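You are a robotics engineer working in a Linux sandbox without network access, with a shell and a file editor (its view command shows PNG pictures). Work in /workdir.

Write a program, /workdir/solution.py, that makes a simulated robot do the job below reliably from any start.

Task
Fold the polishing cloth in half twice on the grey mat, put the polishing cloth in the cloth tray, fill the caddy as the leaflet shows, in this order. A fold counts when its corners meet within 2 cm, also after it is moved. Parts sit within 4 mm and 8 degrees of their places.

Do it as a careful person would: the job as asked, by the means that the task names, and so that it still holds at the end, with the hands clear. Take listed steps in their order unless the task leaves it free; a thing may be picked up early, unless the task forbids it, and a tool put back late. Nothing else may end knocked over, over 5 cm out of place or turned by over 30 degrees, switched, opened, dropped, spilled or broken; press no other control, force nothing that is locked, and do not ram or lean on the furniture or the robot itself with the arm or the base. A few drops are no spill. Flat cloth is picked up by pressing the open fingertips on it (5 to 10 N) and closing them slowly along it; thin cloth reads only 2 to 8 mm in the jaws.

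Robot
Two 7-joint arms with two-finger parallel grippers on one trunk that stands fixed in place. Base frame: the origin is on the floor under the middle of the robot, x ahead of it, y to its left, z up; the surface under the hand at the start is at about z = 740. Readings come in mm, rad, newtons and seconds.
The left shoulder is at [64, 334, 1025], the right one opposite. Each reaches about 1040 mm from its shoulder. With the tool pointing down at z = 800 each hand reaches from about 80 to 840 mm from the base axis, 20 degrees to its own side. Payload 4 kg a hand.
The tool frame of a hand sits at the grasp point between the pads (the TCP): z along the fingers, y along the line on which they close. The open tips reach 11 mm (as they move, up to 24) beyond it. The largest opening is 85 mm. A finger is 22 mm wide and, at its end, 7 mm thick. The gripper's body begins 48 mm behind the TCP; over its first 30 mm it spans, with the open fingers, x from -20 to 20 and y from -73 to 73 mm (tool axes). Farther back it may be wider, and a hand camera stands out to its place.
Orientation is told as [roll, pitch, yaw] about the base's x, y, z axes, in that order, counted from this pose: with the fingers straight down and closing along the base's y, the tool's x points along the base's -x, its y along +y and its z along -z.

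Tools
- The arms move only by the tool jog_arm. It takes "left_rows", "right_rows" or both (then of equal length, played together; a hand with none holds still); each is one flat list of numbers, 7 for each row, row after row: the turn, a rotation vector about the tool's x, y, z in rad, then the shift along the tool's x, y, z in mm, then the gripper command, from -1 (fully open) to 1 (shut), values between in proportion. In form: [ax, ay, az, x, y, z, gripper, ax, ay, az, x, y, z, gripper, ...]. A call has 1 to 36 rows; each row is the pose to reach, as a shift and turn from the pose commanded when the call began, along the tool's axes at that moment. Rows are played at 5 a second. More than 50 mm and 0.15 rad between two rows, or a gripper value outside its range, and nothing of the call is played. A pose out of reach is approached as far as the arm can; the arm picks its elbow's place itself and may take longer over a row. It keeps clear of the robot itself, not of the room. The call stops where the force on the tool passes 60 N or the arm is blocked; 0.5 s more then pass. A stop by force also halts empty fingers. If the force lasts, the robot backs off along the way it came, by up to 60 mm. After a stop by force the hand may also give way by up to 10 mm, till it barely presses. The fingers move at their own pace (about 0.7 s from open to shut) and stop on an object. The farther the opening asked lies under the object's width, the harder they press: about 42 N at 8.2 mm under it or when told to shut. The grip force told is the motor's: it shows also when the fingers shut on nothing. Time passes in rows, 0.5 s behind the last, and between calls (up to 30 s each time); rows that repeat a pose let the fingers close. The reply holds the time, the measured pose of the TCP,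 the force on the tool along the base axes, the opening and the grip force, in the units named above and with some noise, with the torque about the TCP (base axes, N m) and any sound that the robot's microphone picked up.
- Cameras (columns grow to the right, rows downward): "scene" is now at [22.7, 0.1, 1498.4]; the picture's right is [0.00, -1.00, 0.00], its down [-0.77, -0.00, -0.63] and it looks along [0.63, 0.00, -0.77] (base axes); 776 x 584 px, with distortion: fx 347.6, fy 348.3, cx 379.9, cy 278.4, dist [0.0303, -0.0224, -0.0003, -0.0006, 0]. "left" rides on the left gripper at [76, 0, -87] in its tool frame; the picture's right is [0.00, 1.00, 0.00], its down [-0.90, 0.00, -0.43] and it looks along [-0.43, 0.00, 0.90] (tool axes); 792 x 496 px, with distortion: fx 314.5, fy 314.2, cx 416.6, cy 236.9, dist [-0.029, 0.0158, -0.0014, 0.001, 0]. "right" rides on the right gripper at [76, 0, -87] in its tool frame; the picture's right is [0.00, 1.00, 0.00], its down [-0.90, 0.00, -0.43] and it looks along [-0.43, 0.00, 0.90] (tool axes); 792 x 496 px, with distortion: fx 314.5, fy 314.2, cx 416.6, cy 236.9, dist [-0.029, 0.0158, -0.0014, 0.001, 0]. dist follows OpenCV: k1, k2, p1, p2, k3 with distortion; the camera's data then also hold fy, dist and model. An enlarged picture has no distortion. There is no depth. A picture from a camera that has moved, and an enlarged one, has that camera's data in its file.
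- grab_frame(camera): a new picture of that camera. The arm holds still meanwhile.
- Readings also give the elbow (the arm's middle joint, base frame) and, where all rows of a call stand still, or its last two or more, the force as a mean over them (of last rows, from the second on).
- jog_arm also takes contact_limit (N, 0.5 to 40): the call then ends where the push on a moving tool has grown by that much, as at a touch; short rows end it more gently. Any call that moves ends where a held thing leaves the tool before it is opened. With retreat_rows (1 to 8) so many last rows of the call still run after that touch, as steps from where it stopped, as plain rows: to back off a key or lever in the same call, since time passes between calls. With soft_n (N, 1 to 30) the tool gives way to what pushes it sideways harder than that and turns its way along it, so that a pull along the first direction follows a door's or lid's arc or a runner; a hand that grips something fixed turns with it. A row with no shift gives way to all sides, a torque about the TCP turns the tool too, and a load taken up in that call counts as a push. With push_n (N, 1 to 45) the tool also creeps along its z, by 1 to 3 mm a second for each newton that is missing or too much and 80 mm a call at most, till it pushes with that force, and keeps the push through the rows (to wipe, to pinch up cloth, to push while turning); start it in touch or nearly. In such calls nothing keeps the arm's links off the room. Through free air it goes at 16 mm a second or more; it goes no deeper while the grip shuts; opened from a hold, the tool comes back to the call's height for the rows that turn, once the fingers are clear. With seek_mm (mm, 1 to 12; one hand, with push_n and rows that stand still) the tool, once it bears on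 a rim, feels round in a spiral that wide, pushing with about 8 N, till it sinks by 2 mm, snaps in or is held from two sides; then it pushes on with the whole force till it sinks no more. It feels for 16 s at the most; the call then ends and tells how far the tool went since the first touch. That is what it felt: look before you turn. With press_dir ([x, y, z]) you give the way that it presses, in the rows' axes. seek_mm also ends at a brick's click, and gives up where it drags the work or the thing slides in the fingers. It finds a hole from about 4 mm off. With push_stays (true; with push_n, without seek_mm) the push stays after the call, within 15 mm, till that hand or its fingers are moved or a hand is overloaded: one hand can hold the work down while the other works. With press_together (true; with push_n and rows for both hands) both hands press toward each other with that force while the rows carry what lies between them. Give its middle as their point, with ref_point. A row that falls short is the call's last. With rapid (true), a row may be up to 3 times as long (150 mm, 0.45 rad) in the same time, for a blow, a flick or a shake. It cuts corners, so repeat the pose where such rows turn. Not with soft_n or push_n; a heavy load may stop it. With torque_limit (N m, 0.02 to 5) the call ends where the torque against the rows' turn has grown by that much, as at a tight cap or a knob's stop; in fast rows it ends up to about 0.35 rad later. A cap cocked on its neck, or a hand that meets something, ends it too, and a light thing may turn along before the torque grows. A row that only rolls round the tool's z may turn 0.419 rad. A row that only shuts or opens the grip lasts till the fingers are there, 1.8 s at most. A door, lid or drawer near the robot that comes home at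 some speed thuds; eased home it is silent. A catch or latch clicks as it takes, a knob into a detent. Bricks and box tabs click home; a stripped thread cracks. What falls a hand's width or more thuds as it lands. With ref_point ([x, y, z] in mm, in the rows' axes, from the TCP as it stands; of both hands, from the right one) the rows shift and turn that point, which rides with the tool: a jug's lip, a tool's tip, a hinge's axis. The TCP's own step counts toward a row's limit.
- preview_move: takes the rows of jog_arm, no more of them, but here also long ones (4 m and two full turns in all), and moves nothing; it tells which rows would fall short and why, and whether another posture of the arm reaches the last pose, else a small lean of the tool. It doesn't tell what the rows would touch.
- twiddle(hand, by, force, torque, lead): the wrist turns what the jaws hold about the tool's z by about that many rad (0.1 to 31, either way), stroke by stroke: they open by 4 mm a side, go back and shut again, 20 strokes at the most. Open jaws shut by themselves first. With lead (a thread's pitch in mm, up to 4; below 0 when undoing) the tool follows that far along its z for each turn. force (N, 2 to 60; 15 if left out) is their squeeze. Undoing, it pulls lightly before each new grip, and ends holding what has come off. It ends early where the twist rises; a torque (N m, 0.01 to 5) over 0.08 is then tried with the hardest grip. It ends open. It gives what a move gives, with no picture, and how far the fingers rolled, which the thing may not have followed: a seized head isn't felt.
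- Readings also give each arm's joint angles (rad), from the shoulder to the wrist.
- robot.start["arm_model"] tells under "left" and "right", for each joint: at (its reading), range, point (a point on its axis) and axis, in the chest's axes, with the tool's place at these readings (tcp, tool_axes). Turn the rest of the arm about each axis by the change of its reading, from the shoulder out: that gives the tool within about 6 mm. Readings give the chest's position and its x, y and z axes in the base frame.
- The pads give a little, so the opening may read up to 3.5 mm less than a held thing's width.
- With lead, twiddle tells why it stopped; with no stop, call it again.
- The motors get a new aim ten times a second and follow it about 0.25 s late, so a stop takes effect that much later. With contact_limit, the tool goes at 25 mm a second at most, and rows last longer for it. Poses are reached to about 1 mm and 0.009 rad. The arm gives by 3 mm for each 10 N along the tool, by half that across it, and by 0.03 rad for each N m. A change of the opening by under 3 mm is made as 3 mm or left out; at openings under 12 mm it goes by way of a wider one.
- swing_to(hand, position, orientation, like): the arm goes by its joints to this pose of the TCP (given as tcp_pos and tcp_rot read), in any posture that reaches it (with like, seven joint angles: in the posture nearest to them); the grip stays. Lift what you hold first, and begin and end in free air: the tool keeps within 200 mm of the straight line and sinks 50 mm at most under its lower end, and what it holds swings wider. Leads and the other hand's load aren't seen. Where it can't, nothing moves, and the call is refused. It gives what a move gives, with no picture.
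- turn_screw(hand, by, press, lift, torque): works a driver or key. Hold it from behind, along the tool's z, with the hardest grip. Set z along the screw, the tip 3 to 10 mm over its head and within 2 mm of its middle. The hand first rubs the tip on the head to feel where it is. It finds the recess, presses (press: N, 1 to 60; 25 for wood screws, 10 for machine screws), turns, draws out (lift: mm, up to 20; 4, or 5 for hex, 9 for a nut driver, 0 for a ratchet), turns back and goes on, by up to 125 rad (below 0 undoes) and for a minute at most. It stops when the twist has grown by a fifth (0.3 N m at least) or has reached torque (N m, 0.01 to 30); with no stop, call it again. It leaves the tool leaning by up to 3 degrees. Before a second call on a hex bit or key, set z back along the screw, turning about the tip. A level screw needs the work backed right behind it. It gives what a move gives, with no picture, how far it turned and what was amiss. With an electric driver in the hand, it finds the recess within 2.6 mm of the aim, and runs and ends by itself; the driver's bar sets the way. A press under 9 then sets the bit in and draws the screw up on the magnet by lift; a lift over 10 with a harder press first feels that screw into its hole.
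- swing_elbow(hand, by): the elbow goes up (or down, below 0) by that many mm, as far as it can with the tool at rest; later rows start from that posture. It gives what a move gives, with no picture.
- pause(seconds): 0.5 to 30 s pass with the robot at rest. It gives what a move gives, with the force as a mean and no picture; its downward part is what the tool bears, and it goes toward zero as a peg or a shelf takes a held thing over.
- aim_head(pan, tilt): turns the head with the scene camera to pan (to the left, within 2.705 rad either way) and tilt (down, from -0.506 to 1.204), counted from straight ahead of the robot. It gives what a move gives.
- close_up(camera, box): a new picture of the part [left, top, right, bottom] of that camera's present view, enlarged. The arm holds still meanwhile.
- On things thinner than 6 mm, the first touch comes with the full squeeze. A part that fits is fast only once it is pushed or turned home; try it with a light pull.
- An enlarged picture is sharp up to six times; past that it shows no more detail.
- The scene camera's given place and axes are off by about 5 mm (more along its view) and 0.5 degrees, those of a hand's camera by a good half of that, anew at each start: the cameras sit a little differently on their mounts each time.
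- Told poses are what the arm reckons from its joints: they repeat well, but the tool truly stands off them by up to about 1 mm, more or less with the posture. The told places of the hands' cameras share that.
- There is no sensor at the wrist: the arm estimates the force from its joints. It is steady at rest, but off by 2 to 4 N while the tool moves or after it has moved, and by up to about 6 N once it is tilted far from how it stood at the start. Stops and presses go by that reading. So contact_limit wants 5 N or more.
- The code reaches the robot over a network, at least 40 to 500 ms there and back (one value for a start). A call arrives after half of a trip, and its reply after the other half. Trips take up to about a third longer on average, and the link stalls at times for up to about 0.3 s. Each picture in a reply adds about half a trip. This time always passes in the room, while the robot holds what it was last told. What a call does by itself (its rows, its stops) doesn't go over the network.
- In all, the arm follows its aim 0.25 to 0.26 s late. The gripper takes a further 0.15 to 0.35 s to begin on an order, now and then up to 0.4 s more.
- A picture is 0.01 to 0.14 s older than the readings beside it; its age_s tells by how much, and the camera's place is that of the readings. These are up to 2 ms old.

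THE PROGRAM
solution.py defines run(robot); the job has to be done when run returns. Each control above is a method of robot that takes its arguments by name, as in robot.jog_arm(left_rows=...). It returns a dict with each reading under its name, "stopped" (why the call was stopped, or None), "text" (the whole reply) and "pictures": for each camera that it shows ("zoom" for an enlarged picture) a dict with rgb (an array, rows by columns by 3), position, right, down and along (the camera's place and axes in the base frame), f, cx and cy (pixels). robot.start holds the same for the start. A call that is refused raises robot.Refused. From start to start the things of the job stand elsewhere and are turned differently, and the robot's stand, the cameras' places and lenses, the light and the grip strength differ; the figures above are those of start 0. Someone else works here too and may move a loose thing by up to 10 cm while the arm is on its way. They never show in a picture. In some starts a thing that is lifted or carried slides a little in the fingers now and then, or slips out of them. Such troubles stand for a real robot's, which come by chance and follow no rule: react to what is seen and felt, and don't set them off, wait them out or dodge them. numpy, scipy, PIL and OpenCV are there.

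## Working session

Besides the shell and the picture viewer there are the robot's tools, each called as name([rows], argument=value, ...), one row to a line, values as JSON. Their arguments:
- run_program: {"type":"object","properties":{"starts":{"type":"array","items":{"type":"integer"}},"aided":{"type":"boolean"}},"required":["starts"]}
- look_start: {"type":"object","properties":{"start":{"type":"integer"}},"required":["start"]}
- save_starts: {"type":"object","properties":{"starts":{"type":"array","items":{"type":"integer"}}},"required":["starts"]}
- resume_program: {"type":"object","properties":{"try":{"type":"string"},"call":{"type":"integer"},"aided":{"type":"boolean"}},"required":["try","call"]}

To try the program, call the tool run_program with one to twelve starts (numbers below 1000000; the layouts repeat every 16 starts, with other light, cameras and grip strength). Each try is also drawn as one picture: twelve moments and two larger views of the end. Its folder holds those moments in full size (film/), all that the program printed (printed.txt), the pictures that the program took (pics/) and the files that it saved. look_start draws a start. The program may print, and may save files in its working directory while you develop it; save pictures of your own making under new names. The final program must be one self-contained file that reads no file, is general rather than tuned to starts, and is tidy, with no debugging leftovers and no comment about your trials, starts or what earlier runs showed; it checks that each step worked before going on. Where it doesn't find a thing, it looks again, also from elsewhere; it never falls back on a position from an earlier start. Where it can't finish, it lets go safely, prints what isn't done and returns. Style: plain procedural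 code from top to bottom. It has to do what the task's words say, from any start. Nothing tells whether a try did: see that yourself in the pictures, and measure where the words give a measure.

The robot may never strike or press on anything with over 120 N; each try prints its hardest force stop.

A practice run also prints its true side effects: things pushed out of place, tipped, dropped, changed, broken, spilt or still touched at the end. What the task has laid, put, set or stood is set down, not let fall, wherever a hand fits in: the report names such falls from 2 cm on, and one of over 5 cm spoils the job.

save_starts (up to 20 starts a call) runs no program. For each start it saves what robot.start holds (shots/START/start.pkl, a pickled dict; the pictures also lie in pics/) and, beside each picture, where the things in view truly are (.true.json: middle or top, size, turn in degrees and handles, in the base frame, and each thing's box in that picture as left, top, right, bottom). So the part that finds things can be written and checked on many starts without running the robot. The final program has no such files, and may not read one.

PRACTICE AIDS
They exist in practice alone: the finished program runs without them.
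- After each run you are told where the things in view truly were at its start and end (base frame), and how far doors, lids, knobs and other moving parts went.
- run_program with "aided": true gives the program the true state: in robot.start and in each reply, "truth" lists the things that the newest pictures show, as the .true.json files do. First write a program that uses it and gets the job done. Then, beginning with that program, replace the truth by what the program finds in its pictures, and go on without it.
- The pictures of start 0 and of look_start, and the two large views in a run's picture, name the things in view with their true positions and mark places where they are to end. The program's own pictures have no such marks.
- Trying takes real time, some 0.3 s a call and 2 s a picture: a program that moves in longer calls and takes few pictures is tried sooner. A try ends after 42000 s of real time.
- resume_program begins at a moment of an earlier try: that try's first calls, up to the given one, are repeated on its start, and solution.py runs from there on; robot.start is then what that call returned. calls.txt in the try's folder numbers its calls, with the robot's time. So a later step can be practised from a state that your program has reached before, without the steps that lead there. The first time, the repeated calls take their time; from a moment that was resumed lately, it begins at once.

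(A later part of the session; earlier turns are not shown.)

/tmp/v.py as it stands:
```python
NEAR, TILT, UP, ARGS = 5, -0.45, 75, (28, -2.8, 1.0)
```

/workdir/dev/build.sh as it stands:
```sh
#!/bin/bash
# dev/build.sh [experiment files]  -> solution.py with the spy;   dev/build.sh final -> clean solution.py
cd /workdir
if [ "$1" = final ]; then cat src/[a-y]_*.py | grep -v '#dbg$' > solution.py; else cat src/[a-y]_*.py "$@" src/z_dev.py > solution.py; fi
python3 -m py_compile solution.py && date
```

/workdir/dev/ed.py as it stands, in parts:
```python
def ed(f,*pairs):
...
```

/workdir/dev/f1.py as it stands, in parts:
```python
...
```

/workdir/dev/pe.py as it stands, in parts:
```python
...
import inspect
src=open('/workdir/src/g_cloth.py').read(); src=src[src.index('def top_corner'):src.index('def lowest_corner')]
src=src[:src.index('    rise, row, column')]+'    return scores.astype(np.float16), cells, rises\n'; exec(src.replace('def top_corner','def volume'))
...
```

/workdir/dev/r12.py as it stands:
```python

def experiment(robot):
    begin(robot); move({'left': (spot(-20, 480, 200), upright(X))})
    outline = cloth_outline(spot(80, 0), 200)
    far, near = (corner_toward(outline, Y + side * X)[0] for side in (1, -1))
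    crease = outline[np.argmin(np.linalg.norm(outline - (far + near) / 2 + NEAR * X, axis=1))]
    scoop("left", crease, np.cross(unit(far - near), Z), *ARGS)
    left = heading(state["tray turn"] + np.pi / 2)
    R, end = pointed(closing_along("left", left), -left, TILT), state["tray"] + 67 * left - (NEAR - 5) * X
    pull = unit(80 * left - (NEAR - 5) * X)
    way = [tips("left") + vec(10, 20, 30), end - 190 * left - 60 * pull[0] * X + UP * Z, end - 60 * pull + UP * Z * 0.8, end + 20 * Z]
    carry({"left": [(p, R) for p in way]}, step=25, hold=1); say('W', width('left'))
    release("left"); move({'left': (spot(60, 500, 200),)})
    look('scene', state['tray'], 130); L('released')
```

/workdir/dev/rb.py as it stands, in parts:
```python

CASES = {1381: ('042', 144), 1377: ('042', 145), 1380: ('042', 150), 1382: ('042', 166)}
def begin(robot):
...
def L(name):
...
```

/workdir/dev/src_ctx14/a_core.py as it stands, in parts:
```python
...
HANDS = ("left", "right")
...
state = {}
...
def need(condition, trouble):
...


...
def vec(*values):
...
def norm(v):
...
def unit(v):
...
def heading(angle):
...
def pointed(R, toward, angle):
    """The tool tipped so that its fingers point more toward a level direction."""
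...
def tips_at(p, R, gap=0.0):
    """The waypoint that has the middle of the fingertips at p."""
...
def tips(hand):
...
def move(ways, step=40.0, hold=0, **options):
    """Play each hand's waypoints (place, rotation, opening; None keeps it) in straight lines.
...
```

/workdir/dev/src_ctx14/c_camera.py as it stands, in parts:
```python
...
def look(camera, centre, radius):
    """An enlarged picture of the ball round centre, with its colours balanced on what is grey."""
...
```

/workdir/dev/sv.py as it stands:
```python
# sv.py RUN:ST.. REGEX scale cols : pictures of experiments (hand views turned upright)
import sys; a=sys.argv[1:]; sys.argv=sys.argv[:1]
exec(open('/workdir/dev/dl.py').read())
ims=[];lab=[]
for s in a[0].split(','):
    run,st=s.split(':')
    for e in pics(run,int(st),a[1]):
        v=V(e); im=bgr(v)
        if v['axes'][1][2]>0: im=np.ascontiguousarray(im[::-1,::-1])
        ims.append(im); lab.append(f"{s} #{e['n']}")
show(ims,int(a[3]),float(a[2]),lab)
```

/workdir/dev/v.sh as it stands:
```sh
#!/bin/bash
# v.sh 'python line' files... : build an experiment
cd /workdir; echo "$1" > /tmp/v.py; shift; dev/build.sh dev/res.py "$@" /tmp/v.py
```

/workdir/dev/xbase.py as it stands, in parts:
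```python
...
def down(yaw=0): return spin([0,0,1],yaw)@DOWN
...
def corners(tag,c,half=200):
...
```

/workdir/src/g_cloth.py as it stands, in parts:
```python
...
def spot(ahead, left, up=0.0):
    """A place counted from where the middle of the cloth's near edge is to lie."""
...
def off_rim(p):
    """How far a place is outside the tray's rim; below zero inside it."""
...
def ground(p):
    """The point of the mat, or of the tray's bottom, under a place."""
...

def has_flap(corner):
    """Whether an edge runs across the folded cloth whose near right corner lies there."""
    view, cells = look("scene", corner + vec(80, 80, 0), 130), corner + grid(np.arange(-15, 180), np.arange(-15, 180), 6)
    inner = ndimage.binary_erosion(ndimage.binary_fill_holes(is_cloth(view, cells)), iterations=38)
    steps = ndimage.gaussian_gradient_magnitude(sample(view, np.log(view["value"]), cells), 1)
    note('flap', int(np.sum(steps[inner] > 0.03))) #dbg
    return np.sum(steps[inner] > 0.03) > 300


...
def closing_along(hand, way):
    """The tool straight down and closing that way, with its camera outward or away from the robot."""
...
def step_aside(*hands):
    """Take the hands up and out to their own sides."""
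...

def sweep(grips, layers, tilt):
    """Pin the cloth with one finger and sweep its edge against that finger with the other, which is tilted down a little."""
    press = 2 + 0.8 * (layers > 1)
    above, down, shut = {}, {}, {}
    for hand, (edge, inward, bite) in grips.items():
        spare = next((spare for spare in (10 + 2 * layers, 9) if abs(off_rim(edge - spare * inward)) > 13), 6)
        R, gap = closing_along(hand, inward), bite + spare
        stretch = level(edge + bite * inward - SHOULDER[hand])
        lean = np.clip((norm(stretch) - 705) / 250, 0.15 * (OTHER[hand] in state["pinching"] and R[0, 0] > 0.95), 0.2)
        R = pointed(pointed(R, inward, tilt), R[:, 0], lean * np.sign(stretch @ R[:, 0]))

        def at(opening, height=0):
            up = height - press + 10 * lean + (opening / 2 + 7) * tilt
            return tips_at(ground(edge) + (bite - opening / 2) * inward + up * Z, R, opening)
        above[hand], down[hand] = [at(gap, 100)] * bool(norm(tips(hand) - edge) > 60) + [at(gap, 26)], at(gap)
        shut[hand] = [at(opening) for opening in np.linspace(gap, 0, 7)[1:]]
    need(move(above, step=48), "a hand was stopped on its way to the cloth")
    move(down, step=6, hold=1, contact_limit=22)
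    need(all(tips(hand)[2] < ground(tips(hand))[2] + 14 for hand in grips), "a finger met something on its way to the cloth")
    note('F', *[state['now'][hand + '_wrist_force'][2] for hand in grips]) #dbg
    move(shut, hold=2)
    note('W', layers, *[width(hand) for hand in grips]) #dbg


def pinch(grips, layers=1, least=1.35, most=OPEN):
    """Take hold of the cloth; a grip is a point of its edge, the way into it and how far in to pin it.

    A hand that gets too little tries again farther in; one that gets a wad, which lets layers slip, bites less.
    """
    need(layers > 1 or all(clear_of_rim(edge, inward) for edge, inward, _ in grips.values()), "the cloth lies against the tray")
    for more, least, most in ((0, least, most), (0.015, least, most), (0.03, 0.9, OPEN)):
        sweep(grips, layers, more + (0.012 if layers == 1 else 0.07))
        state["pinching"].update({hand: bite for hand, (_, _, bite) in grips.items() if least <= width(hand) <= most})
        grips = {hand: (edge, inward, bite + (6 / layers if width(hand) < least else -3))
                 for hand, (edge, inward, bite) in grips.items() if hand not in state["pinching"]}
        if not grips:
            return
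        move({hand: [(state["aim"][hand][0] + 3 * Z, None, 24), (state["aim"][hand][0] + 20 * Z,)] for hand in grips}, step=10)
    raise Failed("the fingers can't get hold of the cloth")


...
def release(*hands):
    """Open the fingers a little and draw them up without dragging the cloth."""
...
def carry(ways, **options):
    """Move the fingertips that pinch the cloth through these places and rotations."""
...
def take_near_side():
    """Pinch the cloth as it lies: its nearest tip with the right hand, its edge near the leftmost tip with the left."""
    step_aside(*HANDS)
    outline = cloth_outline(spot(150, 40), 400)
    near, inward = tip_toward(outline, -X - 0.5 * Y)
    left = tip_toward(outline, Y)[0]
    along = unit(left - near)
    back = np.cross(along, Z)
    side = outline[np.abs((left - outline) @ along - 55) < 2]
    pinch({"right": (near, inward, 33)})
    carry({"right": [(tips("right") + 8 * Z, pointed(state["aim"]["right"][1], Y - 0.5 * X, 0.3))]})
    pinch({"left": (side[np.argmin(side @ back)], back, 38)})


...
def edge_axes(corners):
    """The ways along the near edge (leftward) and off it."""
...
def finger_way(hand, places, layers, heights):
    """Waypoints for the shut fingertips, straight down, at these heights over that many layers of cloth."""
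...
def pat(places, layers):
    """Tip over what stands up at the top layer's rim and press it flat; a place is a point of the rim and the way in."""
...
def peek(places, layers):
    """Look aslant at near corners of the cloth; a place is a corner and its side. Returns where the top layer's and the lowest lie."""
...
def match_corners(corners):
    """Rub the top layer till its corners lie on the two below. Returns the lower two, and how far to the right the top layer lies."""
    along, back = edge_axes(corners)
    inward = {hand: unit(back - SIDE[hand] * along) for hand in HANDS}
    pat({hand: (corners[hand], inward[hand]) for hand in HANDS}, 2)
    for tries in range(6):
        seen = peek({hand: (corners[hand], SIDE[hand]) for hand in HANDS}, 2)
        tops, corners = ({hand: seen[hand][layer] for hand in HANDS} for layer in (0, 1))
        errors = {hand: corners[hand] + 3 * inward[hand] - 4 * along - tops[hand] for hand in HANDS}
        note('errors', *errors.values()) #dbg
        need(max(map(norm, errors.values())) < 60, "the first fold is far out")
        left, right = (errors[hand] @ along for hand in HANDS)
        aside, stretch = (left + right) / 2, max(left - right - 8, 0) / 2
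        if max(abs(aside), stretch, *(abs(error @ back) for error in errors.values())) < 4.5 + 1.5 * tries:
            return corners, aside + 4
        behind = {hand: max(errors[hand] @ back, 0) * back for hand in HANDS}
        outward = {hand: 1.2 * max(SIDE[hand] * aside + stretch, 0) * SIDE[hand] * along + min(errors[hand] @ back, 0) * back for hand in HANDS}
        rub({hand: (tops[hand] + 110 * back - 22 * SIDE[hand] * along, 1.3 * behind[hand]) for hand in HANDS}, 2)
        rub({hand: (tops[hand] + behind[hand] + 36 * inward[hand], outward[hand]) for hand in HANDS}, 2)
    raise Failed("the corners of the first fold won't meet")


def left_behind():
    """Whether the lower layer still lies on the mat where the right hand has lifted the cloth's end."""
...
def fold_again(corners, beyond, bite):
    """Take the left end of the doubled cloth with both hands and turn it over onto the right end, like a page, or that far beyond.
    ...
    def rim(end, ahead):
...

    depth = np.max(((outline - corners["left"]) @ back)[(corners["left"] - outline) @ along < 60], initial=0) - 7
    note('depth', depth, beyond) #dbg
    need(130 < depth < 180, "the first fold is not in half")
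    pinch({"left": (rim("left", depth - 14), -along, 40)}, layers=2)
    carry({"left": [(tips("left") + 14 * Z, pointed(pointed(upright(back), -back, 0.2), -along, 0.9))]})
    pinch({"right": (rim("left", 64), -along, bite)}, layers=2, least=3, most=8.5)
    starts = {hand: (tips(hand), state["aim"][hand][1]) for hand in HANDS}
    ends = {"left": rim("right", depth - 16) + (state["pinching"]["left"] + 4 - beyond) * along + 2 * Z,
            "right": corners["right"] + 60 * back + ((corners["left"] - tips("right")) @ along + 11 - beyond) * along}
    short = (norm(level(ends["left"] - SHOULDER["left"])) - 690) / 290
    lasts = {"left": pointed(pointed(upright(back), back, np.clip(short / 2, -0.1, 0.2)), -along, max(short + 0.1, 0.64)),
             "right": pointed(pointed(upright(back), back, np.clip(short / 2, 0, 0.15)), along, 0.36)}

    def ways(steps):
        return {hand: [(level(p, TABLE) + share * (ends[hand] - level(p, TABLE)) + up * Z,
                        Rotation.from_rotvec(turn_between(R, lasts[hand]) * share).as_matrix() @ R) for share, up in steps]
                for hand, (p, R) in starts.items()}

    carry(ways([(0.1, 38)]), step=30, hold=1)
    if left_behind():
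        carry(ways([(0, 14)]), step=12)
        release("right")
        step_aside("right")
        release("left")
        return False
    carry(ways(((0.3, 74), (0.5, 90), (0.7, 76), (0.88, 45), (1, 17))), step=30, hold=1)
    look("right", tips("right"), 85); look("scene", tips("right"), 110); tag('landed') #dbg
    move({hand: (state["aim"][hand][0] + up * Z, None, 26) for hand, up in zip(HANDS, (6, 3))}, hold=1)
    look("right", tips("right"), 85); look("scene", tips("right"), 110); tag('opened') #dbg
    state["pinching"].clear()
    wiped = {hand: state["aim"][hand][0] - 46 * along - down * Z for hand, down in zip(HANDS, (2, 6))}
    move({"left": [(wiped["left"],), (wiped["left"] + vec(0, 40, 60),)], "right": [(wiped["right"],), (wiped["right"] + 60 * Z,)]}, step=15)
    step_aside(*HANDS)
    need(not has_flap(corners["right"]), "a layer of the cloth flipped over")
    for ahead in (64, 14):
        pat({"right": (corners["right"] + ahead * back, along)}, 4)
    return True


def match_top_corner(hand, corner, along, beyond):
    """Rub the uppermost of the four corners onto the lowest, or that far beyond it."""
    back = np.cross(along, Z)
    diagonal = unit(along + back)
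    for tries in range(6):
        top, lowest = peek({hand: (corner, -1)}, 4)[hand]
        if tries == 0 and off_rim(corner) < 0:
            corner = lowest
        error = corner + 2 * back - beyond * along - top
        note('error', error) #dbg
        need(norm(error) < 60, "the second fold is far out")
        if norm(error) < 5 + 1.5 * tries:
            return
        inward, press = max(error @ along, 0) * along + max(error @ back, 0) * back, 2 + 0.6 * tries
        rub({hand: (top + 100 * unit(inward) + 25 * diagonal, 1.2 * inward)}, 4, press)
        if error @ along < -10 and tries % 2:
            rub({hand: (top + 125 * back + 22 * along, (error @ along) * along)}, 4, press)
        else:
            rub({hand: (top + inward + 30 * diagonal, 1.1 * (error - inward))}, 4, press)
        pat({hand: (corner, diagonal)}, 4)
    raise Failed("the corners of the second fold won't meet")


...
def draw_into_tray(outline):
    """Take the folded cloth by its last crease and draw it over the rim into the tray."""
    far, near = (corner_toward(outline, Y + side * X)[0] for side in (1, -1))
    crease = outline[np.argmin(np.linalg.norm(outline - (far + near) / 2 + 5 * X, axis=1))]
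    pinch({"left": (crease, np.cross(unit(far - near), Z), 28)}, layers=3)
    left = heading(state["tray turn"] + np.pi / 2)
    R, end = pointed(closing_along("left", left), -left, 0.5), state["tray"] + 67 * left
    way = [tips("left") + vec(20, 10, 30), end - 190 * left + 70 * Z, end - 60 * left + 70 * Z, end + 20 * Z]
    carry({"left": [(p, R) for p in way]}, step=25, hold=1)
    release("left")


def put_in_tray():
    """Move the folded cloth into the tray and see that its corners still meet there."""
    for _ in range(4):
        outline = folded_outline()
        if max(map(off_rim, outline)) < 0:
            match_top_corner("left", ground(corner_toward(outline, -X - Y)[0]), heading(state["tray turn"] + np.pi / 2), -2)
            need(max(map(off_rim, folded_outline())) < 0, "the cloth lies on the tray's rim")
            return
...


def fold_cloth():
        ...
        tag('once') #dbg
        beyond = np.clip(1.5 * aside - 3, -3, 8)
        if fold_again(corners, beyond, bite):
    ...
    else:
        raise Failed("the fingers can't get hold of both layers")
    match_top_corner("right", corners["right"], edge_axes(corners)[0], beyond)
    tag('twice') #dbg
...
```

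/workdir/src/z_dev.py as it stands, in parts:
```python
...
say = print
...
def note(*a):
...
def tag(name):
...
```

resume_program(try="042_start1377", call=145, aided=true)

```text
start 1377: the program ran to its end; ended at 303 s after 11 calls; force stops 0; side effects: none; picture: runs/049_start1377/film.png
truly, at the start (base frame, mm): polishing cloth middle [484.0, -39.0, 759.0], its own corners [[577.0, -45.0, 747.0], [541.0, -118.0, 747.0], [396.0, -44.0, 741.0], [453.0, 78.0, 741.0]], 27% lying open; grey mat top [648.0, -35.0, 740.0], turned -90.0 degrees; tray top [518.0, 300.0, 744.0], turned -90.0 degrees; four-hole caddy middle [572.0, -216.0, 754.0], turned -157.0 degrees; cleaner bottle middle [709.0, -330.0, 796.0], turned 71.0 degrees; dust blower middle [333.0, -321.0, 804.0], turned 41.0 degrees; swab tube middle [501.0, -363.0, 782.0], turned 31.0 degrees; lens brush middle [415.0, -286.0, 748.0], turned 94.0 degrees; cloth tray middle [518.0, 300.0, 751.0], turned -90.0 degrees
truly, at the end (base frame, mm): polishing cloth middle [530.0, 296.0, 748.0], its own corners [[481.0, 210.0, 761.0], [466.0, 212.0, 753.0], [468.0, 207.0, 745.0], [474.0, 223.0, 754.0]], 27% lying open; grey mat top [648.0, -35.0, 740.0], turned -90.0 degrees; tray top [518.0, 300.0, 744.0], turned -90.0 degrees; four-hole caddy middle [572.0, -326.0, 754.0], turned -157.0 degrees; cleaner bottle middle [709.0, -330.0, 796.0], turned 71.0 degrees; dust blower middle [333.0, -321.0, 804.0], turned 41.0 degrees; swab tube middle [501.0, -363.0, 782.0], turned 31.0 degrees; lens brush middle [384.0, -255.0, 748.0], turned -1.0 degrees; scrap tray middle [588.0, 530.0, 754.0], turned -90.0 degrees; cloth tray middle [518.0, 300.0, 751.0], turned -90.0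 degrees; new thumb stick middle [545.0, 712.0, 766.0], turned -90.0 degrees; controller faceplate middle [548.0, 735.0, 761.0], turned -90.0 degrees; game controller middle [524.0, 735.0, 751.0], turned -90.0 degrees; new thumb stick middle [545.0, 758.0, 766.0], turned -90.0 degrees; controller leaflet middle [797.0, 735.0, 873.0], turned -90.0 degrees
F 5.4 9.0 W 11.7 z 744.0
W 11.7
released [[-2, 5, 8], [13, 3, 16], [6, 16, 9]] 20.8 K -8
```

```bash
cd /workdir && dev/v.sh "NEAR, TILT, UP, ARGS = 5, -0.45, 75, (28, -2.8, 1.0)" dev/rb.py dev/r12.py
```

```text
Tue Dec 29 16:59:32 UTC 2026
```

resume_program(try="042_start1377", call=145, aided=true)

```text
start 1377: the program ran to its end; ended at 305 s after 11 calls; force stops 0; side effects: none; picture: runs/050_start1377/film.png
truly, at the start (base frame, mm): polishing cloth middle [484.0, -39.0, 759.0], its own corners [[577.0, -45.0, 747.0], [541.0, -118.0, 747.0], [396.0, -44.0, 741.0], [453.0, 78.0, 741.0]], 27% lying open; grey mat top [648.0, -35.0, 740.0], turned -90.0 degrees; tray top [518.0, 300.0, 744.0], turned -90.0 degrees; four-hole caddy middle [572.0, -216.0, 754.0], turned -157.0 degrees; cleaner bottle middle [709.0, -330.0, 796.0], turned 71.0 degrees; dust blower middle [333.0, -321.0, 804.0], turned 41.0 degrees; swab tube middle [501.0, -363.0, 782.0], turned 31.0 degrees; lens brush middle [415.0, -286.0, 748.0], turned 94.0 degrees; cloth tray middle [518.0, 300.0, 751.0], turned -90.0 degrees
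truly, at the end (base frame, mm): polishing cloth middle [519.0, 306.0, 749.0], its own corners [[455.0, 228.0, 758.0], [444.0, 233.0, 753.0], [447.0, 229.0, 745.0], [451.0, 239.0, 755.0]], 26% lying open; grey mat top [648.0, -35.0, 740.0], turned -90.0 degrees; tray top [518.0, 300.0, 744.0], turned -90.0 degrees; four-hole caddy middle [572.0, -326.0, 754.0], turned -157.0 degrees; cleaner bottle middle [709.0, -330.0, 796.0], turned 71.0 degrees; dust blower middle [333.0, -321.0, 804.0], turned 41.0 degrees; swab tube middle [501.0, -363.0, 782.0], turned 31.0 degrees; lens brush middle [384.0, -255.0, 748.0], turned -1.0 degrees; scrap tray middle [588.0, 530.0, 754.0], turned -90.0 degrees; cloth tray middle [518.0, 300.0, 751.0], turned -90.0 degrees; new thumb stick middle [545.0, 712.0, 766.0], turned -90.0 degrees; controller faceplate middle [548.0, 735.0, 761.0], turned -90.0 degrees; game controller middle [524.0, 735.0, 751.0], turned -90.0 degrees; new thumb stick middle [545.0, 758.0, 766.0], turned -90.0 degrees; controller leaflet middle [797.0, 735.0, 873.0], turned -90.0 degrees
F 5.5 11.2 W 11.2 z 743.8
W 11.2
released [[-3, 4, 8], [8, -1, 13], [4, 10, 10]] 15.3 K -7
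```

```bash
cd /workdir; python3 dev/sv.py 049:1377,050:1377 '^experiment scene' 0.62 3
```

```text
(no output)
```

View /workdir/view/a.png

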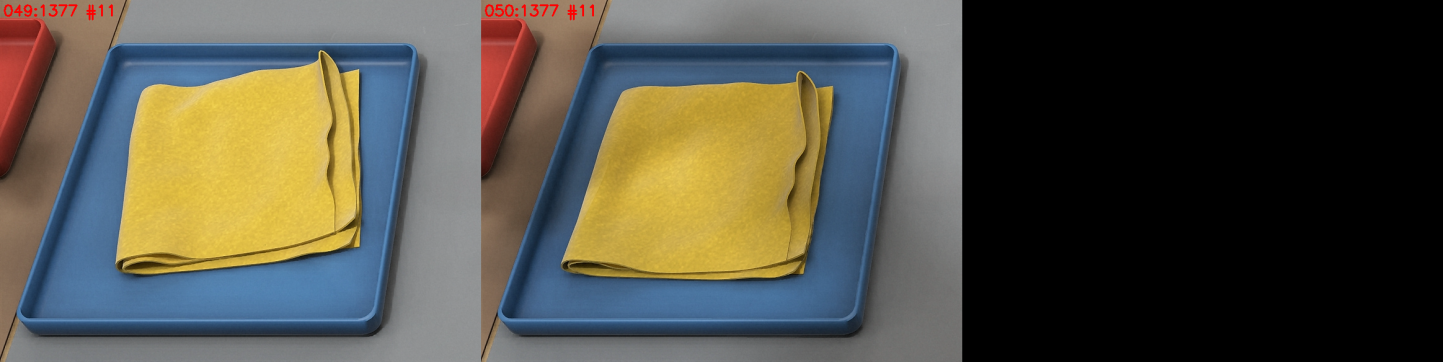

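```bash
cd /workdir; python3 - <<'E'
s=open('dev/r12.py').read()
s=s.replace('carry({"left": [(p, R) for p in way]}','carry({"left": [(p, pointed(closing_along("left", left), -left, TILT * k)) for p, k in zip(way, SHARES)]}')
open('dev/r12.py','w').write(s)
E
dev/v.sh "NEAR, TILT, UP, ARGS, SHARES = 5, -0.85, 75, (28, -2.8, 1.0), (0.1, 0.8, 1, 1)" dev/rb.py dev/r12.py
```

```text
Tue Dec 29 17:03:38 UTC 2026
```

resume_program(try="042_start1377", call=145, aided=true)

```text
start 1377: the program ran to its end; ended at 305 s after 11 calls; force stops 0; side effects: none; picture: runs/051_start1377/film.png
truly, at the start (base frame, mm): polishing cloth middle [484.0, -39.0, 759.0], its own corners [[577.0, -45.0, 747.0], [541.0, -118.0, 747.0], [396.0, -44.0, 741.0], [453.0, 78.0, 741.0]], 27% lying open; grey mat top [648.0, -35.0, 740.0], turned -90.0 degrees; tray top [518.0, 300.0, 744.0], turned -90.0 degrees; four-hole caddy middle [572.0, -216.0, 754.0], turned -157.0 degrees; cleaner bottle middle [709.0, -330.0, 796.0], turned 71.0 degrees; dust blower middle [333.0, -321.0, 804.0], turned 41.0 degrees; swab tube middle [501.0, -363.0, 782.0], turned 31.0 degrees; lens brush middle [415.0, -286.0, 748.0], turned 94.0 degrees; cloth tray middle [518.0, 300.0, 751.0], turned -90.0 degrees
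truly, at the end (base frame, mm): polishing cloth middle [519.0, 311.0, 748.0], its own corners [[456.0, 231.0, 759.0], [445.0, 237.0, 752.0], [448.0, 233.0, 745.0], [452.0, 244.0, 755.0]], 26% lying open; grey mat top [648.0, -35.0, 740.0], turned -90.0 degrees; tray top [518.0, 300.0, 744.0], turned -90.0 degrees; four-hole caddy middle [572.0, -326.0, 754.0], turned -157.0 degrees; cleaner bottle middle [709.0, -330.0, 796.0], turned 71.0 degrees; dust blower middle [333.0, -321.0, 804.0], turned 41.0 degrees; swab tube middle [501.0, -363.0, 782.0], turned 31.0 degrees; lens brush middle [384.0, -255.0, 748.0], turned -1.0 degrees; scrap tray middle [588.0, 530.0, 754.0], turned -90.0 degrees; cloth tray middle [518.0, 300.0, 751.0], turned -90.0 degrees; controller faceplate middle [548.0, 735.0, 761.0], turned -90.0 degrees; controller leaflet middle [797.0, 735.0, 873.0], turned -90.0 degrees
F 3.4 8.1 W 11.2 z 743.7
W 11.2
released [[-3, 4, 7], [8, -2, 14], [4, 11, 10]] 16.2 K -9
```

resume_program(try="042_start1381", call=144, aided=true)

```text
start 1381: the program ran to its end; ended at 317 s after 11 calls; force stops 0; side effects: none; picture: runs/052_start1381/film.png
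truly, at the start (base frame, mm): polishing cloth middle [625.0, -4.0, 758.0], its own corners [[704.0, 17.0, 750.0], [672.0, -60.0, 741.0], [512.0, -16.0, 741.0], [623.0, 120.0, 741.0]], 24% lying open; grey mat top [748.0, -35.0, 740.0], turned -90.0 degrees; tray top [618.0, 300.0, 744.0], turned -90.0 degrees; four-hole caddy middle [684.0, -239.0, 754.0], turned -132.0 degrees; cleaner bottle middle [594.0, -427.0, 796.0], turned -114.0 degrees; dust blower middle [781.0, -407.0, 804.0], turned -48.0 degrees; swab tube middle [467.0, -383.0, 782.0], turned 51.0 degrees; lens brush middle [528.0, -268.0, 748.0], turned 121.0 degrees
truly, at the end (base frame, mm): polishing cloth middle [609.0, 327.0, 749.0], its own corners [[541.0, 249.0, 758.0], [536.0, 257.0, 753.0], [536.0, 254.0, 745.0], [537.0, 263.0, 757.0]], 24% lying open; grey mat top [748.0, -35.0, 740.0], turned -90.0 degrees; tray top [618.0, 300.0, 744.0], turned -90.0 degrees; four-hole caddy middle [684.0, -307.0, 754.0], turned -132.0 degrees; cleaner bottle middle [594.0, -427.0, 796.0], turned -114.0 degrees; swab tube middle [467.0, -383.0, 782.0], turned 51.0 degrees; lens brush middle [480.0, -256.0, 748.0], turned 0.0 degrees; scrap tray middle [688.0, 530.0, 754.0], turned -90.0 degrees; cloth tray middle [618.0, 300.0, 751.0], turned -90.0 degrees; controller faceplate middle [648.0, 735.0, 761.0], turned -90.0 degrees; game controller middle [624.0, 735.0, 751.0], turned -90.0 degrees
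F 7.0 9.9 W 7.6 z 743.5
W 3.2
released [[0, 3, 8], [5, -5, 13], [1, 9, 12]] 15.0 K -11
```

```bash
cd /workdir; grep '^P \|^errors\|^rub\|^moved\|^K flat\|^edge' runs/042_start1387/out.txt | cut -c1-170 | sed -n '1,34p'; python3 dev/f1.py 042
```

```text
edge [45,103,0] [-10,-58,0] [5,19,72]
edge [91,108,0] [22,-19,0] [19,6,85]
edge [-24,12,0] [19,-47,0] [1,26,121]
edge [-40,44,0] [66,-225,0] [3,9,13]
edge [104,119,0] [-10,-9,0] [26,8,72]
edge [5,171,0] [1,-132,0] [6.48,4.87,5.99]
edge [5,171,0] [1,-132,0] [6.48,4.87,5.99]
edge [4,151,0] [-1,-157,0] [6.28,4.42,3.48]
edge [4,151,0] [-1,-157,0] [6.28,4.42,3.48]
K flat [[261,-176,58],[261,111,50],[7,152,1],[-0,-158,3]] 68.00 418.70
moved left [-2,2,0] 39
moved right [10,-1,0] 39
P l 2 [20,138,7] [-2,152] err [-1.68,-1.87,4] [-2.18,0.63] mem [2.32,1.13] rel [[29,-301,2],[22,-12,2],[0,0,0],[10,-310,3]] [1, 2] 310
P r 2 [38,-146,7] [8,-160] err [10,3,4] [-1.68,-1.87] mem [-0.68,0.13] rel [[19,9,-1],[12,298,-1],[-10,310,-3],[0,0,0]] [0, 3] 310
errors [-20,8,0] [-28,-16,0]
rub left [46,113,0] [-20,5,0] right [63,-120,0] [-28,-14,0]
P l 2 [-3,142,6] [-2,152] err [-16,4,4] [-2.18,0.63] mem [-2.18,0.63] rel [[11,-309,2],[14,-13,1],[0,0,0],[8,-311,0]] [1, 2] 311
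P r 2 [14,-148,6] [6,-161] err [3,9,3] [-2.18,-1.37] mem [0.32,-0.87] rel [[3,2,2],[6,298,1],[-8,311,0],[0,0,0]] [0, 3] 311
errors [2.51,3.68,0] [-6,-14,0]
rub right [39,-122,0] [-6,-12,0]
P l 2 [-7,132,7] [-1,152] err [-2.93,-0.12,6] [-2.68,0.63] mem [-4.18,0.63] rel [[2,-318,1],[-6,-19,0],[0,0,0],[4,-314,0]] [1, 2] 318
P r 2 [12,-161,7] [2,-167] err [8,6,5] [-3.68,-4.87] mem [-0.18,1.63] rel [[-2,-4,1],[-10,295,0],[-4,314,0],[0,0,0]] [0, 3] 318
errors [9,14,0] [-8,-8,0]
rub left [103,113,0] [11,0,-0]
rub left [28,108,0] [-0,11,0] right [37,-135,0] [-8,-5,0]
P l 2 [-3,136,6] [-0,153] err [-0.68,0.88,5] [-2.18,0.13] mem [-2.68,-0.37] rel [[-15,-306,0],[-4,-17,0],[0,0,0],[4,-315,1]] [1, 2] 315
P r 2 [-2,-159,7] [-14,-155] err [12,-5,6] [-20,7] mem [-3.68,-4.87] rel [[-19,9,-1],[-8,298,-1],[-4,315,-1],[0,0,0]] [0, 3] 315
errors [5,10,0] [-11,1,0]
rub left [107,117,0] [6.48,0.15,-0]
rub left [28,112,0] [-0,7,0] right [23,-133,0] [-11,-0,0]
P l 2 [-2,142,6] [-0,153] err [-1.43,1.88,4] [-2.18,0.13] mem [-2.18,0.13] rel [[-25,-307,0],[-2,-12,1],[0,0,0],[-6,-314,3]] [1, 2] 314
P r 2 [-14,-157,7] [-25,-156] err [10,-3,6] [-21,6] mem [-10,6] rel [[-19,7,-3],[4,302,-2],[6,314,-3],[0,0,0]] [0, 3] 314
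errors [3.51,4.18,0] [-9,-1,0]
P r 4 [-8,-170,14] [-8,-156] err [3.32,-0.87,-5] [-4.68,4.63] mem [-22,5] rel [[-25,22,-2],[-12,-17,6],[-8,-9,16],[0,0,0]] [2, 3] 42
1377 | l c0 b39 W 2.9 tip  -1, 16, 5 land  -2,  8, 0 lowmove  -1,  1, 0 | r c1 b32 W 2.4 tip  -1,  0, 6 land  -4, 14, 2 lowmove  -2,  0,-4  span 281
1378 | l c0 b39 W 1.9 tip   0, 14, 3 land  24,-15, 3 lowmove  15,  2, 0 | r c1 b32 W 2.4 tip  -1,  4,18 land   3, -3, 9 lowmove -10,  3,-5  span 286
1379 | l c2 b32 W 2.0 tip  -1, 16, 8 land  -6,  5, 8 lowmove   0,  0, 0 | r c1 b32 W 2.0 tip  -1,  4, 0 land   4, 15, 2 lowmove  -1,  0,-5  span 293
1380 | l c0 b39 W 2.4 tip  -1,-10, 1 land  -7,-12, 0 lowmove  15, -2, 0 | r c1 b32 W 3.1 tip  -3,  0,11 land   3, -6, 9 lowmove -13, -4,-1  span 279
1381 | l c0 b39 W 2.0 tip   0,-12, 3 land -15,-17, 0 lowmove   0,  0, 0 | r c1 b32 W 2.0 tip  -2, -2, 5 land   7, -9,10 lowmove  -1, -1, 0  span 286
1382 | l c0 b32 W 2.0 tip  -1,  3, 5 land  -1,-10, 2 lowmove  -1,  0, 0 | r c1 b32 W 2.5 tip  -2,  0, 8 land  -2, 18, 5 lowmove   1, -1,-1  span 257
1383 | l c0 b39 W 2.1 tip -11,-11,-10 land  13,-10, 2 lowmove   0,  1, 0 | r c1 b32 W 2.1 tip  -1, -2, 5 land   1,  0, 2 lowmove   0, -1,-7  span 293
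1384 | l c0 b39 W 2.0 tip   0, -1,-2 land  10, -3, 2 lowmove   0,  1, 0 | r c1 b32 W 2.3 tip   0, -2, 7 land  12,  6,-1 lowmove   0, -3,-7  span 270
1385 | l c0 b32 W 1.9 tip  -2, -2,20 land -19,  4, 0 lowmove   0,  0, 0 | r c1 b32 W 2.4 tip   0, -1,10 land -20, 25, 9 lowmove  -1,  0, 0  span 276
1387 | l c1 b39 W 2.8 tip   0, -2,-1 land  22,-12, 2 lowmove  -7,  0, 0 | r c0 b39 W 1.2 tip  -2,-22, 5 land  19,  9,-1 lowmove  10,  0, 1  span 266
1388 | l c0 b38.0 W 2.3 tip  -1,  0, 0 land -25,-89, 6 lowmove   3, -3, 0 | r c3 b32 W 2.3 tip   0,  4, 2 land  12, -4, 2 lowmove  -8,  1,-3  span 280
1390 | l c0 b39 W 1.4 tip   0, -3,13 land   3, -7, 3 lowmove  -1,  0, 0 | r c1 b32 W 2.5 tip  -1, -1,11 land   2, -6, 4 lowmove   4, -4,-9  span 272
```

```bash
cd /workdir && cat dev/ed.py && python3 - <<'E'
exec(open('dev/ed.py').read())
ed('src/g_cloth.py',
'''    look("right", tips("right"), 85); look("scene", tips("right"), 110); tag('landed') #dbg\n''','',
'''    look("right", tips("right"), 85); look("scene", tips("right"), 110); tag('opened') #dbg\n''','',
'''rim("right", depth - 16) + (state["pinching"]["left"] + 4 - beyond)''','''rim("right", depth - 22) + (state["pinching"]["left"] + 6 - beyond)''',
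'''corners["right"] + 60 * back + ((corners["left"] - tips("right")) @ along + 11 - beyond)''','''corners["right"] + 54 * back + ((corners["left"] - tips("right")) @ along + 14 - beyond)''',
'''    step_aside(*HANDS)
    need(not has_flap(corners["right"]), "a layer of the cloth flipped over")
    for ahead in (64, 14):
        pat({"right": (corners["right"] + ahead * back, along)}, 4)
    return True
''','''    smooth(corners["right"], along)
    return True


def smooth(corner, along):
    """Stroke open what lies turned back on the cloth's right edge, and press that edge flat."""
    back = np.cross(along, Z)
    for ahead in (60, 15, 105, None):
        step_aside(*HANDS)
        tag('smooth') #dbg
        if not has_flap(corner):
            break
        need(ahead, "a layer of the cloth flipped over")
        stroke = finger_way("right", corner + ahead * back + np.outer((100, 100, 100, 60, 0, -5), along), 4, (70, 30, 7, 5, 4, 50))
        need(move({"right": stroke[:2]}, step=48) and move({"right": stroke[2:]}, step=12), "a hand was stopped on its way to the cloth")
    for ahead in (64, 14):
        pat({"right": (corner + ahead * back, along)}, 4)
''',
('def match_top_corner(', '        note(\'error\', error)'), '''def match_top_corner(hand, corner, along, goal, tolerance):
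    """Rub the uppermost of the four corners till it lies so far ahead and left of the lowest."""
    back = np.cross(along, Z)
    diagonal = unit(along + back)
    for tries in range(6):
        top, lowest = peek({hand: (corner, -1)}, 4)[hand]
        if tries == 0 and off_rim(corner) < 0:
            corner = lowest
        error = corner + goal[0] * back + goal[1] * along - top
''',
'if norm(error) < 5 + 1.5 * tries:','if norm(error) < tolerance + 1.5 * tries:',
('    """Take the folded cloth by its last crease', '    far, near = (corner_toward'), '''    """Take the folded cloth by its last crease and draw it over the rim into the tray.

    The pinch pulls the upper layers ahead; with the fingers pointing forward, the bend round their tips makes up for that.
    """
''',
('    R, end = pointed(closing_along("left", left), -left, 0.5)', '    release("left")\n\n\ndef put_in'), '''    R, end = closing_along("left", left), state["tray"] + 56 * left
    way = [(tips("left") + vec(10, 20, 30), 0), (end - 190 * left + 75 * Z, 0.25), (end - 60 * left + 62 * Z, 0.55), (end + 20 * Z, 0.6)]
    carry({"left": [(p, pointed(R, left, lean)) for p, lean in way]}, step=25, hold=1)
''',
'heading(state["tray turn"] + np.pi / 2), -2)','heading(state["tray turn"] + np.pi / 2), (1, 7), 8)',
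'beyond = np.clip(1.5 * aside - 3, -3, 8)','beyond = np.clip(aside - 1, -2, 7)',
'edge_axes(corners)[0], beyond)','edge_axes(corners)[0], (-1, -beyond), 6)',
'3 * inward[hand] - 4 * along - tops[hand]','3 * inward[hand] - 3 * along - tops[hand]',
'return corners, aside + 4','return corners, aside + 3')
E
sed -n '/^def match_top_corner/,/^def put_in_tray/p' src/g_cloth.py; python3 dev/undef.py; grep -h '^flap' runs/042*/out.txt | tr '\n' ' '
```

```text
def ed(f,*pairs):
    p='/workdir/src/'+f; s=open(p).read()
    for a,b in zip(pairs[::2],pairs[1::2]):
        if isinstance(a,tuple):
            i=s.index(a[0]); j=s.index(a[1],i) if a[1] else len(s); s=s[:i]+b+s[j:]
        else:
            assert a in s, (f,a); s=s.replace(a,b)
    open(p,'w').write(s)
def match_top_corner(hand, corner, along, beyond):
    """Rub the uppermost of the four corners onto the lowest, or that far beyond it."""
    back = np.cross(along, Z)
    diagonal = unit(along + back)
    for tries in range(6):
        top, lowest = peek({hand: (corner, -1)}, 4)[hand]
        if tries == 0 and off_rim(corner) < 0:
            corner = lowest
        error = corner + 2 * back - beyond * along - top
        note('error', error) #dbg
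        need(norm(error) < 60, "the second fold is far out")
        if norm(error) < 5 + 1.5 * tries:
            return
        inward, press = max(error @ along, 0) * along + max(error @ back, 0) * back, 2 + 0.6 * tries
        rub({hand: (top + 100 * unit(inward) + 25 * diagonal, 1.2 * inward)}, 4, press)
        if error @ along < -10 and tries % 2:
            rub({hand: (top + 125 * back + 22 * along, (error @ along) * along)}, 4, press)
        else:
            rub({hand: (top + inward + 30 * diagonal, 1.1 * (error - inward))}, 4, press)
        pat({hand: (corner, diagonal)}, 4)
    raise Failed("the corners of the second fold won't meet")


def folded_outline():
    """Look at the tray and the cloth with the hands out of the way, and check that the cloth is a square of half its size."""
    step_aside(*HANDS)
    need(move({"left": (spot(-20, 480, 200),)}), "a hand was stopped on its way")
    find_tray_again()
    outline = cloth_outline(spot(80, 130), 280)
    sides = cv2.minAreaRect(outline[:, :2].astype(np.float32))[1]
    note('square', np.array(sides), max(map(off_rim, outline)), min(map(off_rim, outline))) #dbg
    need(all(0.44 < side / CLOTH < 0.62 for side in sides), "the cloth has come unfolded")
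    return outline


def draw_into_tray(outline):
    """Take the folded cloth by its last crease and draw it over the rim into the tray."""
    far, near = (corner_toward(outline, Y + side * X)[0] for side in (1, -1))
    crease = outline[np.argmin(np.linalg.norm(outline - (far + near) / 2 + 5 * X, axis=1))]
    pinch({"left": (crease, np.cross(unit(far - near), Z), 28)}, layers=3)
    left = heading(state["tray turn"] + np.pi / 2)
    R, end = pointed(closing_along("left", left), -left, 0.5), state["tray"] + 67 * left
    way = [tips("left") + vec(20, 10, 30), end - 190 * left + 70 * Z, end - 60 * left + 70 * Z, end + 20 * Z]
    carry({"left": [(p, R) for p in way]}, step=25, hold=1)
    release("left")


def put_in_tray():
unused {'variant', 'LOG', 'run', 'experiment', 'K', 'sys', 'snap', 'side_pose'}
longest 260 lines 2022
flap 8 flap 1138 flap 0 flap 0 flap 0 flap 0 flap 646 flap 0 flap 121 flap 136 flap 9 flap 137 Traceback (most recent call last):
  File "<stdin>", line 2, in <module>
  File "<string>", line 2, in ed
FileNotFoundError: [Errno 2] No such file or directory: '/workdir/src/src/g_cloth.py'
```

```bash
cd /workdir && python3 - <<'E'
exec(open('dev/ed.py').read())
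ed('g_cloth.py',
'''    look("right", tips("right"), 85); look("scene", tips("right"), 110); tag('landed') #dbg\n''','',
'''    look("right", tips("right"), 85); look("scene", tips("right"), 110); tag('opened') #dbg\n''','',
'''rim("right", depth - 16) + (state["pinching"]["left"] + 4 - beyond)''','''rim("right", depth - 22) + (state["pinching"]["left"] + 6 - beyond)''',
'''corners["right"] + 60 * back + ((corners["left"] - tips("right")) @ along + 11 - beyond)''','''corners["right"] + 54 * back + ((corners["left"] - tips("right")) @ along + 14 - beyond)''',
'''    step_aside(*HANDS)
    need(not has_flap(corners["right"]), "a layer of the cloth flipped over")
    for ahead in (64, 14):
        pat({"right": (corners["right"] + ahead * back, along)}, 4)
    return True
''','''    smooth(corners["right"], along)
    return True


def smooth(corner, along):
    """Stroke open what lies turned back on the cloth's right edge, and press that edge flat."""
    back = np.cross(along, Z)
    for ahead in (55, 15, 100):
        if stray_edges(corner) < 100:
            break
        stroke = finger_way("right", corner + ahead * back + np.outer((100, 100, 100, 60, 0, -5), along), 4, (70, 30, 7, 5, 4, 50))
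        need(move({"right": stroke[:2]}, step=48) and move({"right": stroke[2:]}, step=12), "a hand was stopped on its way to the cloth")
    else:
        need(stray_edges(corner) < 300, "a layer of the cloth flipped over")
    for ahead in (64, 14):
        pat({"right": (corner + ahead * back, along)}, 4)
''',
('def has_flap(', '    view, cells = look("scene", corner + vec(80, 80, 0)'), '''def stray_edges(corner):
    """How many square mm of edges run across the folded cloth whose near right corner lies there."""
    step_aside(*HANDS)
''',
"    note('flap', int(np.sum(steps[inner] > 0.03))) #dbg\n    return np.sum(steps[inner] > 0.03) > 300","    note('flap', int(np.sum(steps[inner] > 0.03))); tag('flap') #dbg\n    return np.sum(steps[inner] > 0.03)",
('def match_top_corner(', '        note(\'error\', error)'), '''def match_top_corner(hand, corner, along, goal, tolerance):
    """Rub the uppermost of the four corners till it lies so far ahead and left of the lowest."""
    back = np.cross(along, Z)
    diagonal = unit(along + back)
    for tries in range(6):
        top, lowest = peek({hand: (corner, -1)}, 4)[hand]
        if tries == 0 and off_rim(corner) < 0:
            corner = lowest
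        error = corner + goal[0] * back + goal[1] * along - top
''',
'if norm(error) < 5 + 1.5 * tries:','if norm(error) < tolerance + 1.5 * tries:',
('    """Take the folded cloth by its last crease', '    far, near = (corner_toward'), '''    """Take the folded cloth by its last crease and draw it over the rim into the tray.

    The pinch pulls the upper layers ahead; with the fingers pointing forward, the bend round their tips makes up for that.
    """
''',
('    R, end = pointed(closing_along("left", left), -left, 0.5)', '    release("left")\n\n\ndef put_in'), '''    R, end = closing_along("left", left), state["tray"] + 56 * left
    way = [(tips("left") + vec(10, 20, 30), 0), (end - 190 * left + 75 * Z, 0.25), (end - 60 * left + 62 * Z, 0.55), (end + 20 * Z, 0.6)]
    carry({"left": [(p, pointed(R, left, lean)) for p, lean in way]}, step=25, hold=1)
''',
'heading(state["tray turn"] + np.pi / 2), -2)','heading(state["tray turn"] + np.pi / 2), (1, 7), 8)',
'beyond = np.clip(1.5 * aside - 3, -3, 8)','beyond = np.clip(aside - 1, -2, 7)',
'edge_axes(corners)[0], beyond)','edge_axes(corners)[0], (-1, -beyond), 6)',
'3 * inward[hand] - 4 * along - tops[hand]','3 * inward[hand] - 3 * along - tops[hand]',
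'return corners, aside + 4','return corners, aside + 3')
E
sed -i 's/^CASES = {/CASES = {1390: ("042", 89), /' dev/rb.py
cat > dev/r10.py <<'E'

def experiment(robot):
    st, l, r = begin(robot)
    corners = {p['hand']: p['low'] for p in (l, r)}
    fold_again(corners, 4.5, 41); look('scene', spot(80, -80), 130); L('patted')
    if MORE:
        match_top_corner("right", corners["right"], edge_axes(corners)[0], (-1, -4.5), 6); L('twice'); put_in_tray(); L('tray')
E
python3 dev/undef.py; dev/v.sh "MORE = False" dev/rb.py dev/r10.py
```

```text
unused {'sys', 'run', 'snap', 'side_pose', 'experiment', 'variant', 'K', 'LOG'}
longest 260 lines 2022
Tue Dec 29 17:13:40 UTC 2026
```

resume_program(try="042_start1390", call=89, aided=true)

```text
start 1390: the program ran to its end; ended at 237 s after 32 calls; force stops 0; side effects: none; picture: runs/053_start1390/film.png
truly, at the start (base frame, mm): polishing cloth middle [563.0, -33.0, 759.0], its own corners [[649.0, -15.0, 743.0], [618.0, -108.0, 742.0], [484.0, -33.0, 741.0], [527.0, 87.0, 741.0]], 28% lying open; grey mat top [698.0, -85.0, 740.0], turned -90.0 degrees; tray top [568.0, 250.0, 744.0], turned -90.0 degrees; four-hole caddy middle [666.0, -343.0, 754.0], turned 112.0 degrees; cleaner bottle middle [579.0, -508.0, 796.0], turned 113.0 degrees; dust blower middle [503.0, -362.0, 804.0], turned 32.0 degrees; swab tube middle [458.0, -501.0, 782.0], turned 83.0 degrees; lens brush middle [427.0, -301.0, 748.0], turned 107.0 degrees; cloth tray middle [568.0, 250.0, 751.0], turned -90.0 degrees
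truly, at the end (base frame, mm): polishing cloth middle [488.0, -179.0, 746.0], its own corners [[414.0, -237.0, 744.0], [414.0, -235.0, 744.0], [416.0, -227.0, 741.0], [450.0, -261.0, 758.0]], 26% lying open; grey mat top [698.0, -85.0, 740.0], turned -90.0 degrees; tray top [568.0, 250.0, 744.0], turned -90.0 degrees; four-hole caddy middle [666.0, -343.0, 754.0], turned 112.0 degrees; cleaner bottle middle [579.0, -508.0, 796.0], turned 113.0 degrees; dust blower middle [503.0, -362.0, 804.0], turned 32.0 degrees; swab tube middle [458.0, -501.0, 782.0], turned 83.0 degrees; lens brush middle [392.0, -363.0, 748.0], turned 90.0 degrees; cloth tray middle [568.0, 250.0, 751.0], turned -90.0 degrees; scrap tray middle [638.0, 480.0, 754.0], turned -90.0 degrees
patted [[-2, -8, 3], [-2, -10, 3], [34, -34, 17]] 51.0 K 16
```

```bash
cd /workdir; grep '^K\|^W\|^flap' runs/053*/out.txt; python3 dev/sv.py 053:1390 '^(stray.*|experiment) scene' 0.55 4
```

```text
W 2 2.90
W 2 3.60
flap 1500
K flap [[27,-135,20],[15,-161,6],[14,-156,1],[37,-103,26]] 43.00 65.20
flap 343
K flap [[15,-149,18],[15,-161,7],[13,-156,1],[44,-163,24]] 36.00 39.20
flap 44
K flap [[12,-162,4],[13,-164,3],[14,-156,1],[48,-185,25]] 34.00 50.70
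```

View /workdir/view/a.png

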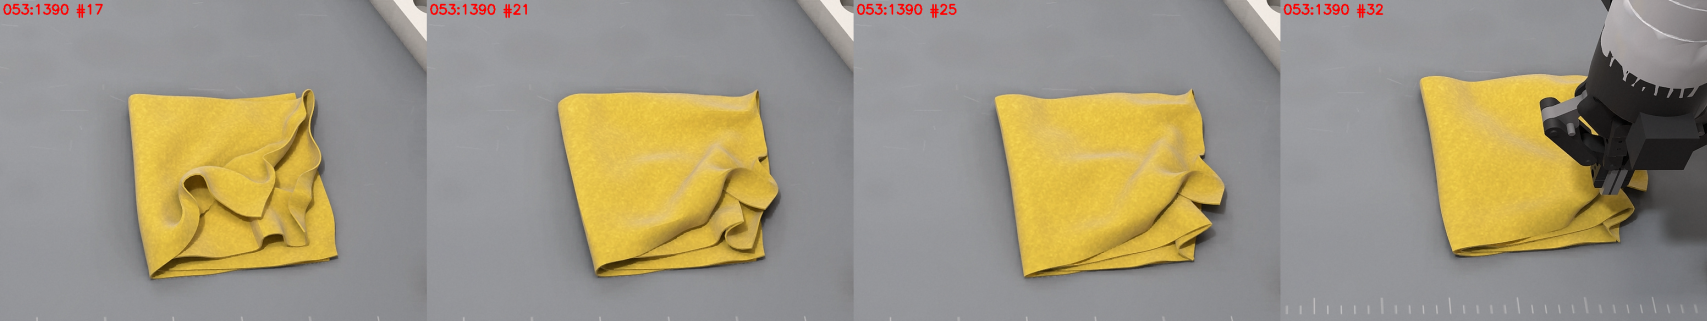

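```bash
cd /workdir && python3 - <<'E'
exec(open('dev/ed.py').read())
ed('g_cloth.py',
'def sweep(grips, layers, tilt):\n    """Pin the cloth with one finger and sweep its edge against that finger with the other, which is tilted down a little."""',
'def sweep(grips, layers, more):\n    """Pin the cloth with one finger and sweep its edge against that finger with the other, which is lower by the cloth\'s thickness."""',
('        R = pointed(pointed(R, inward, tilt), R[:, 0]', '        above[hand], down[hand] ='), '''        R = pointed(R, R[:, 0], lean * np.sign(stretch @ R[:, 0]))

        def at(opening, height=0):
            tilt = more + (0.012 if layers == 1 else min(DROP * layers / (opening + 7), 0.15))
            up = height - press + 10 * lean + (opening / 2 + 7) * tilt
            return tips_at(ground(edge) + (bite - opening / 2) * inward + up * Z, pointed(R, inward, tilt), opening)
''',
'sweep(grips, layers, more + (0.012 if layers == 1 else 0.07))','sweep(grips, layers, more)',
'press = 2 + 0.8 * (layers > 1)','press = 2 + PRESS * (layers > 1)',
'''    if left_behind():\n''','''    look('scene', tips('right'), 90); tag('lifted') #dbg\n    if left_behind():\n''',
'''    move({hand: (state["aim"][hand][0] + up * Z, None, 26)''','''    look('scene', tips('right'), 100); tag('landed'); note('W', *map(width, HANDS)) #dbg\n    move({hand: (state["aim"][hand][0] + up * Z, None, 26)''')
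E
cat > dev/r10.py <<'E'

def experiment(robot):
    st, l, r = begin(robot)
    corners = {p['hand']: p['low'] for p in (l, r)}
    fold_again(corners, 4.5, BITE); L('patted')
    if MORE:
        match_top_corner("right", corners["right"], edge_axes(corners)[0], (-1, -4.5), 6); L('twice'); put_in_tray(); L('tray')
def smooth(corner, along): say('flap', stray_edges(corner), [l.split()[1:] for l in open('out.txt') if l[:2] in ('W ', 'F ')])
E
dev/v.sh "MORE, BITE, DROP, PRESS = False, 41, 1.0, 1.3" dev/rb.py dev/r10.py
```

```text
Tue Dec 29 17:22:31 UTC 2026
```

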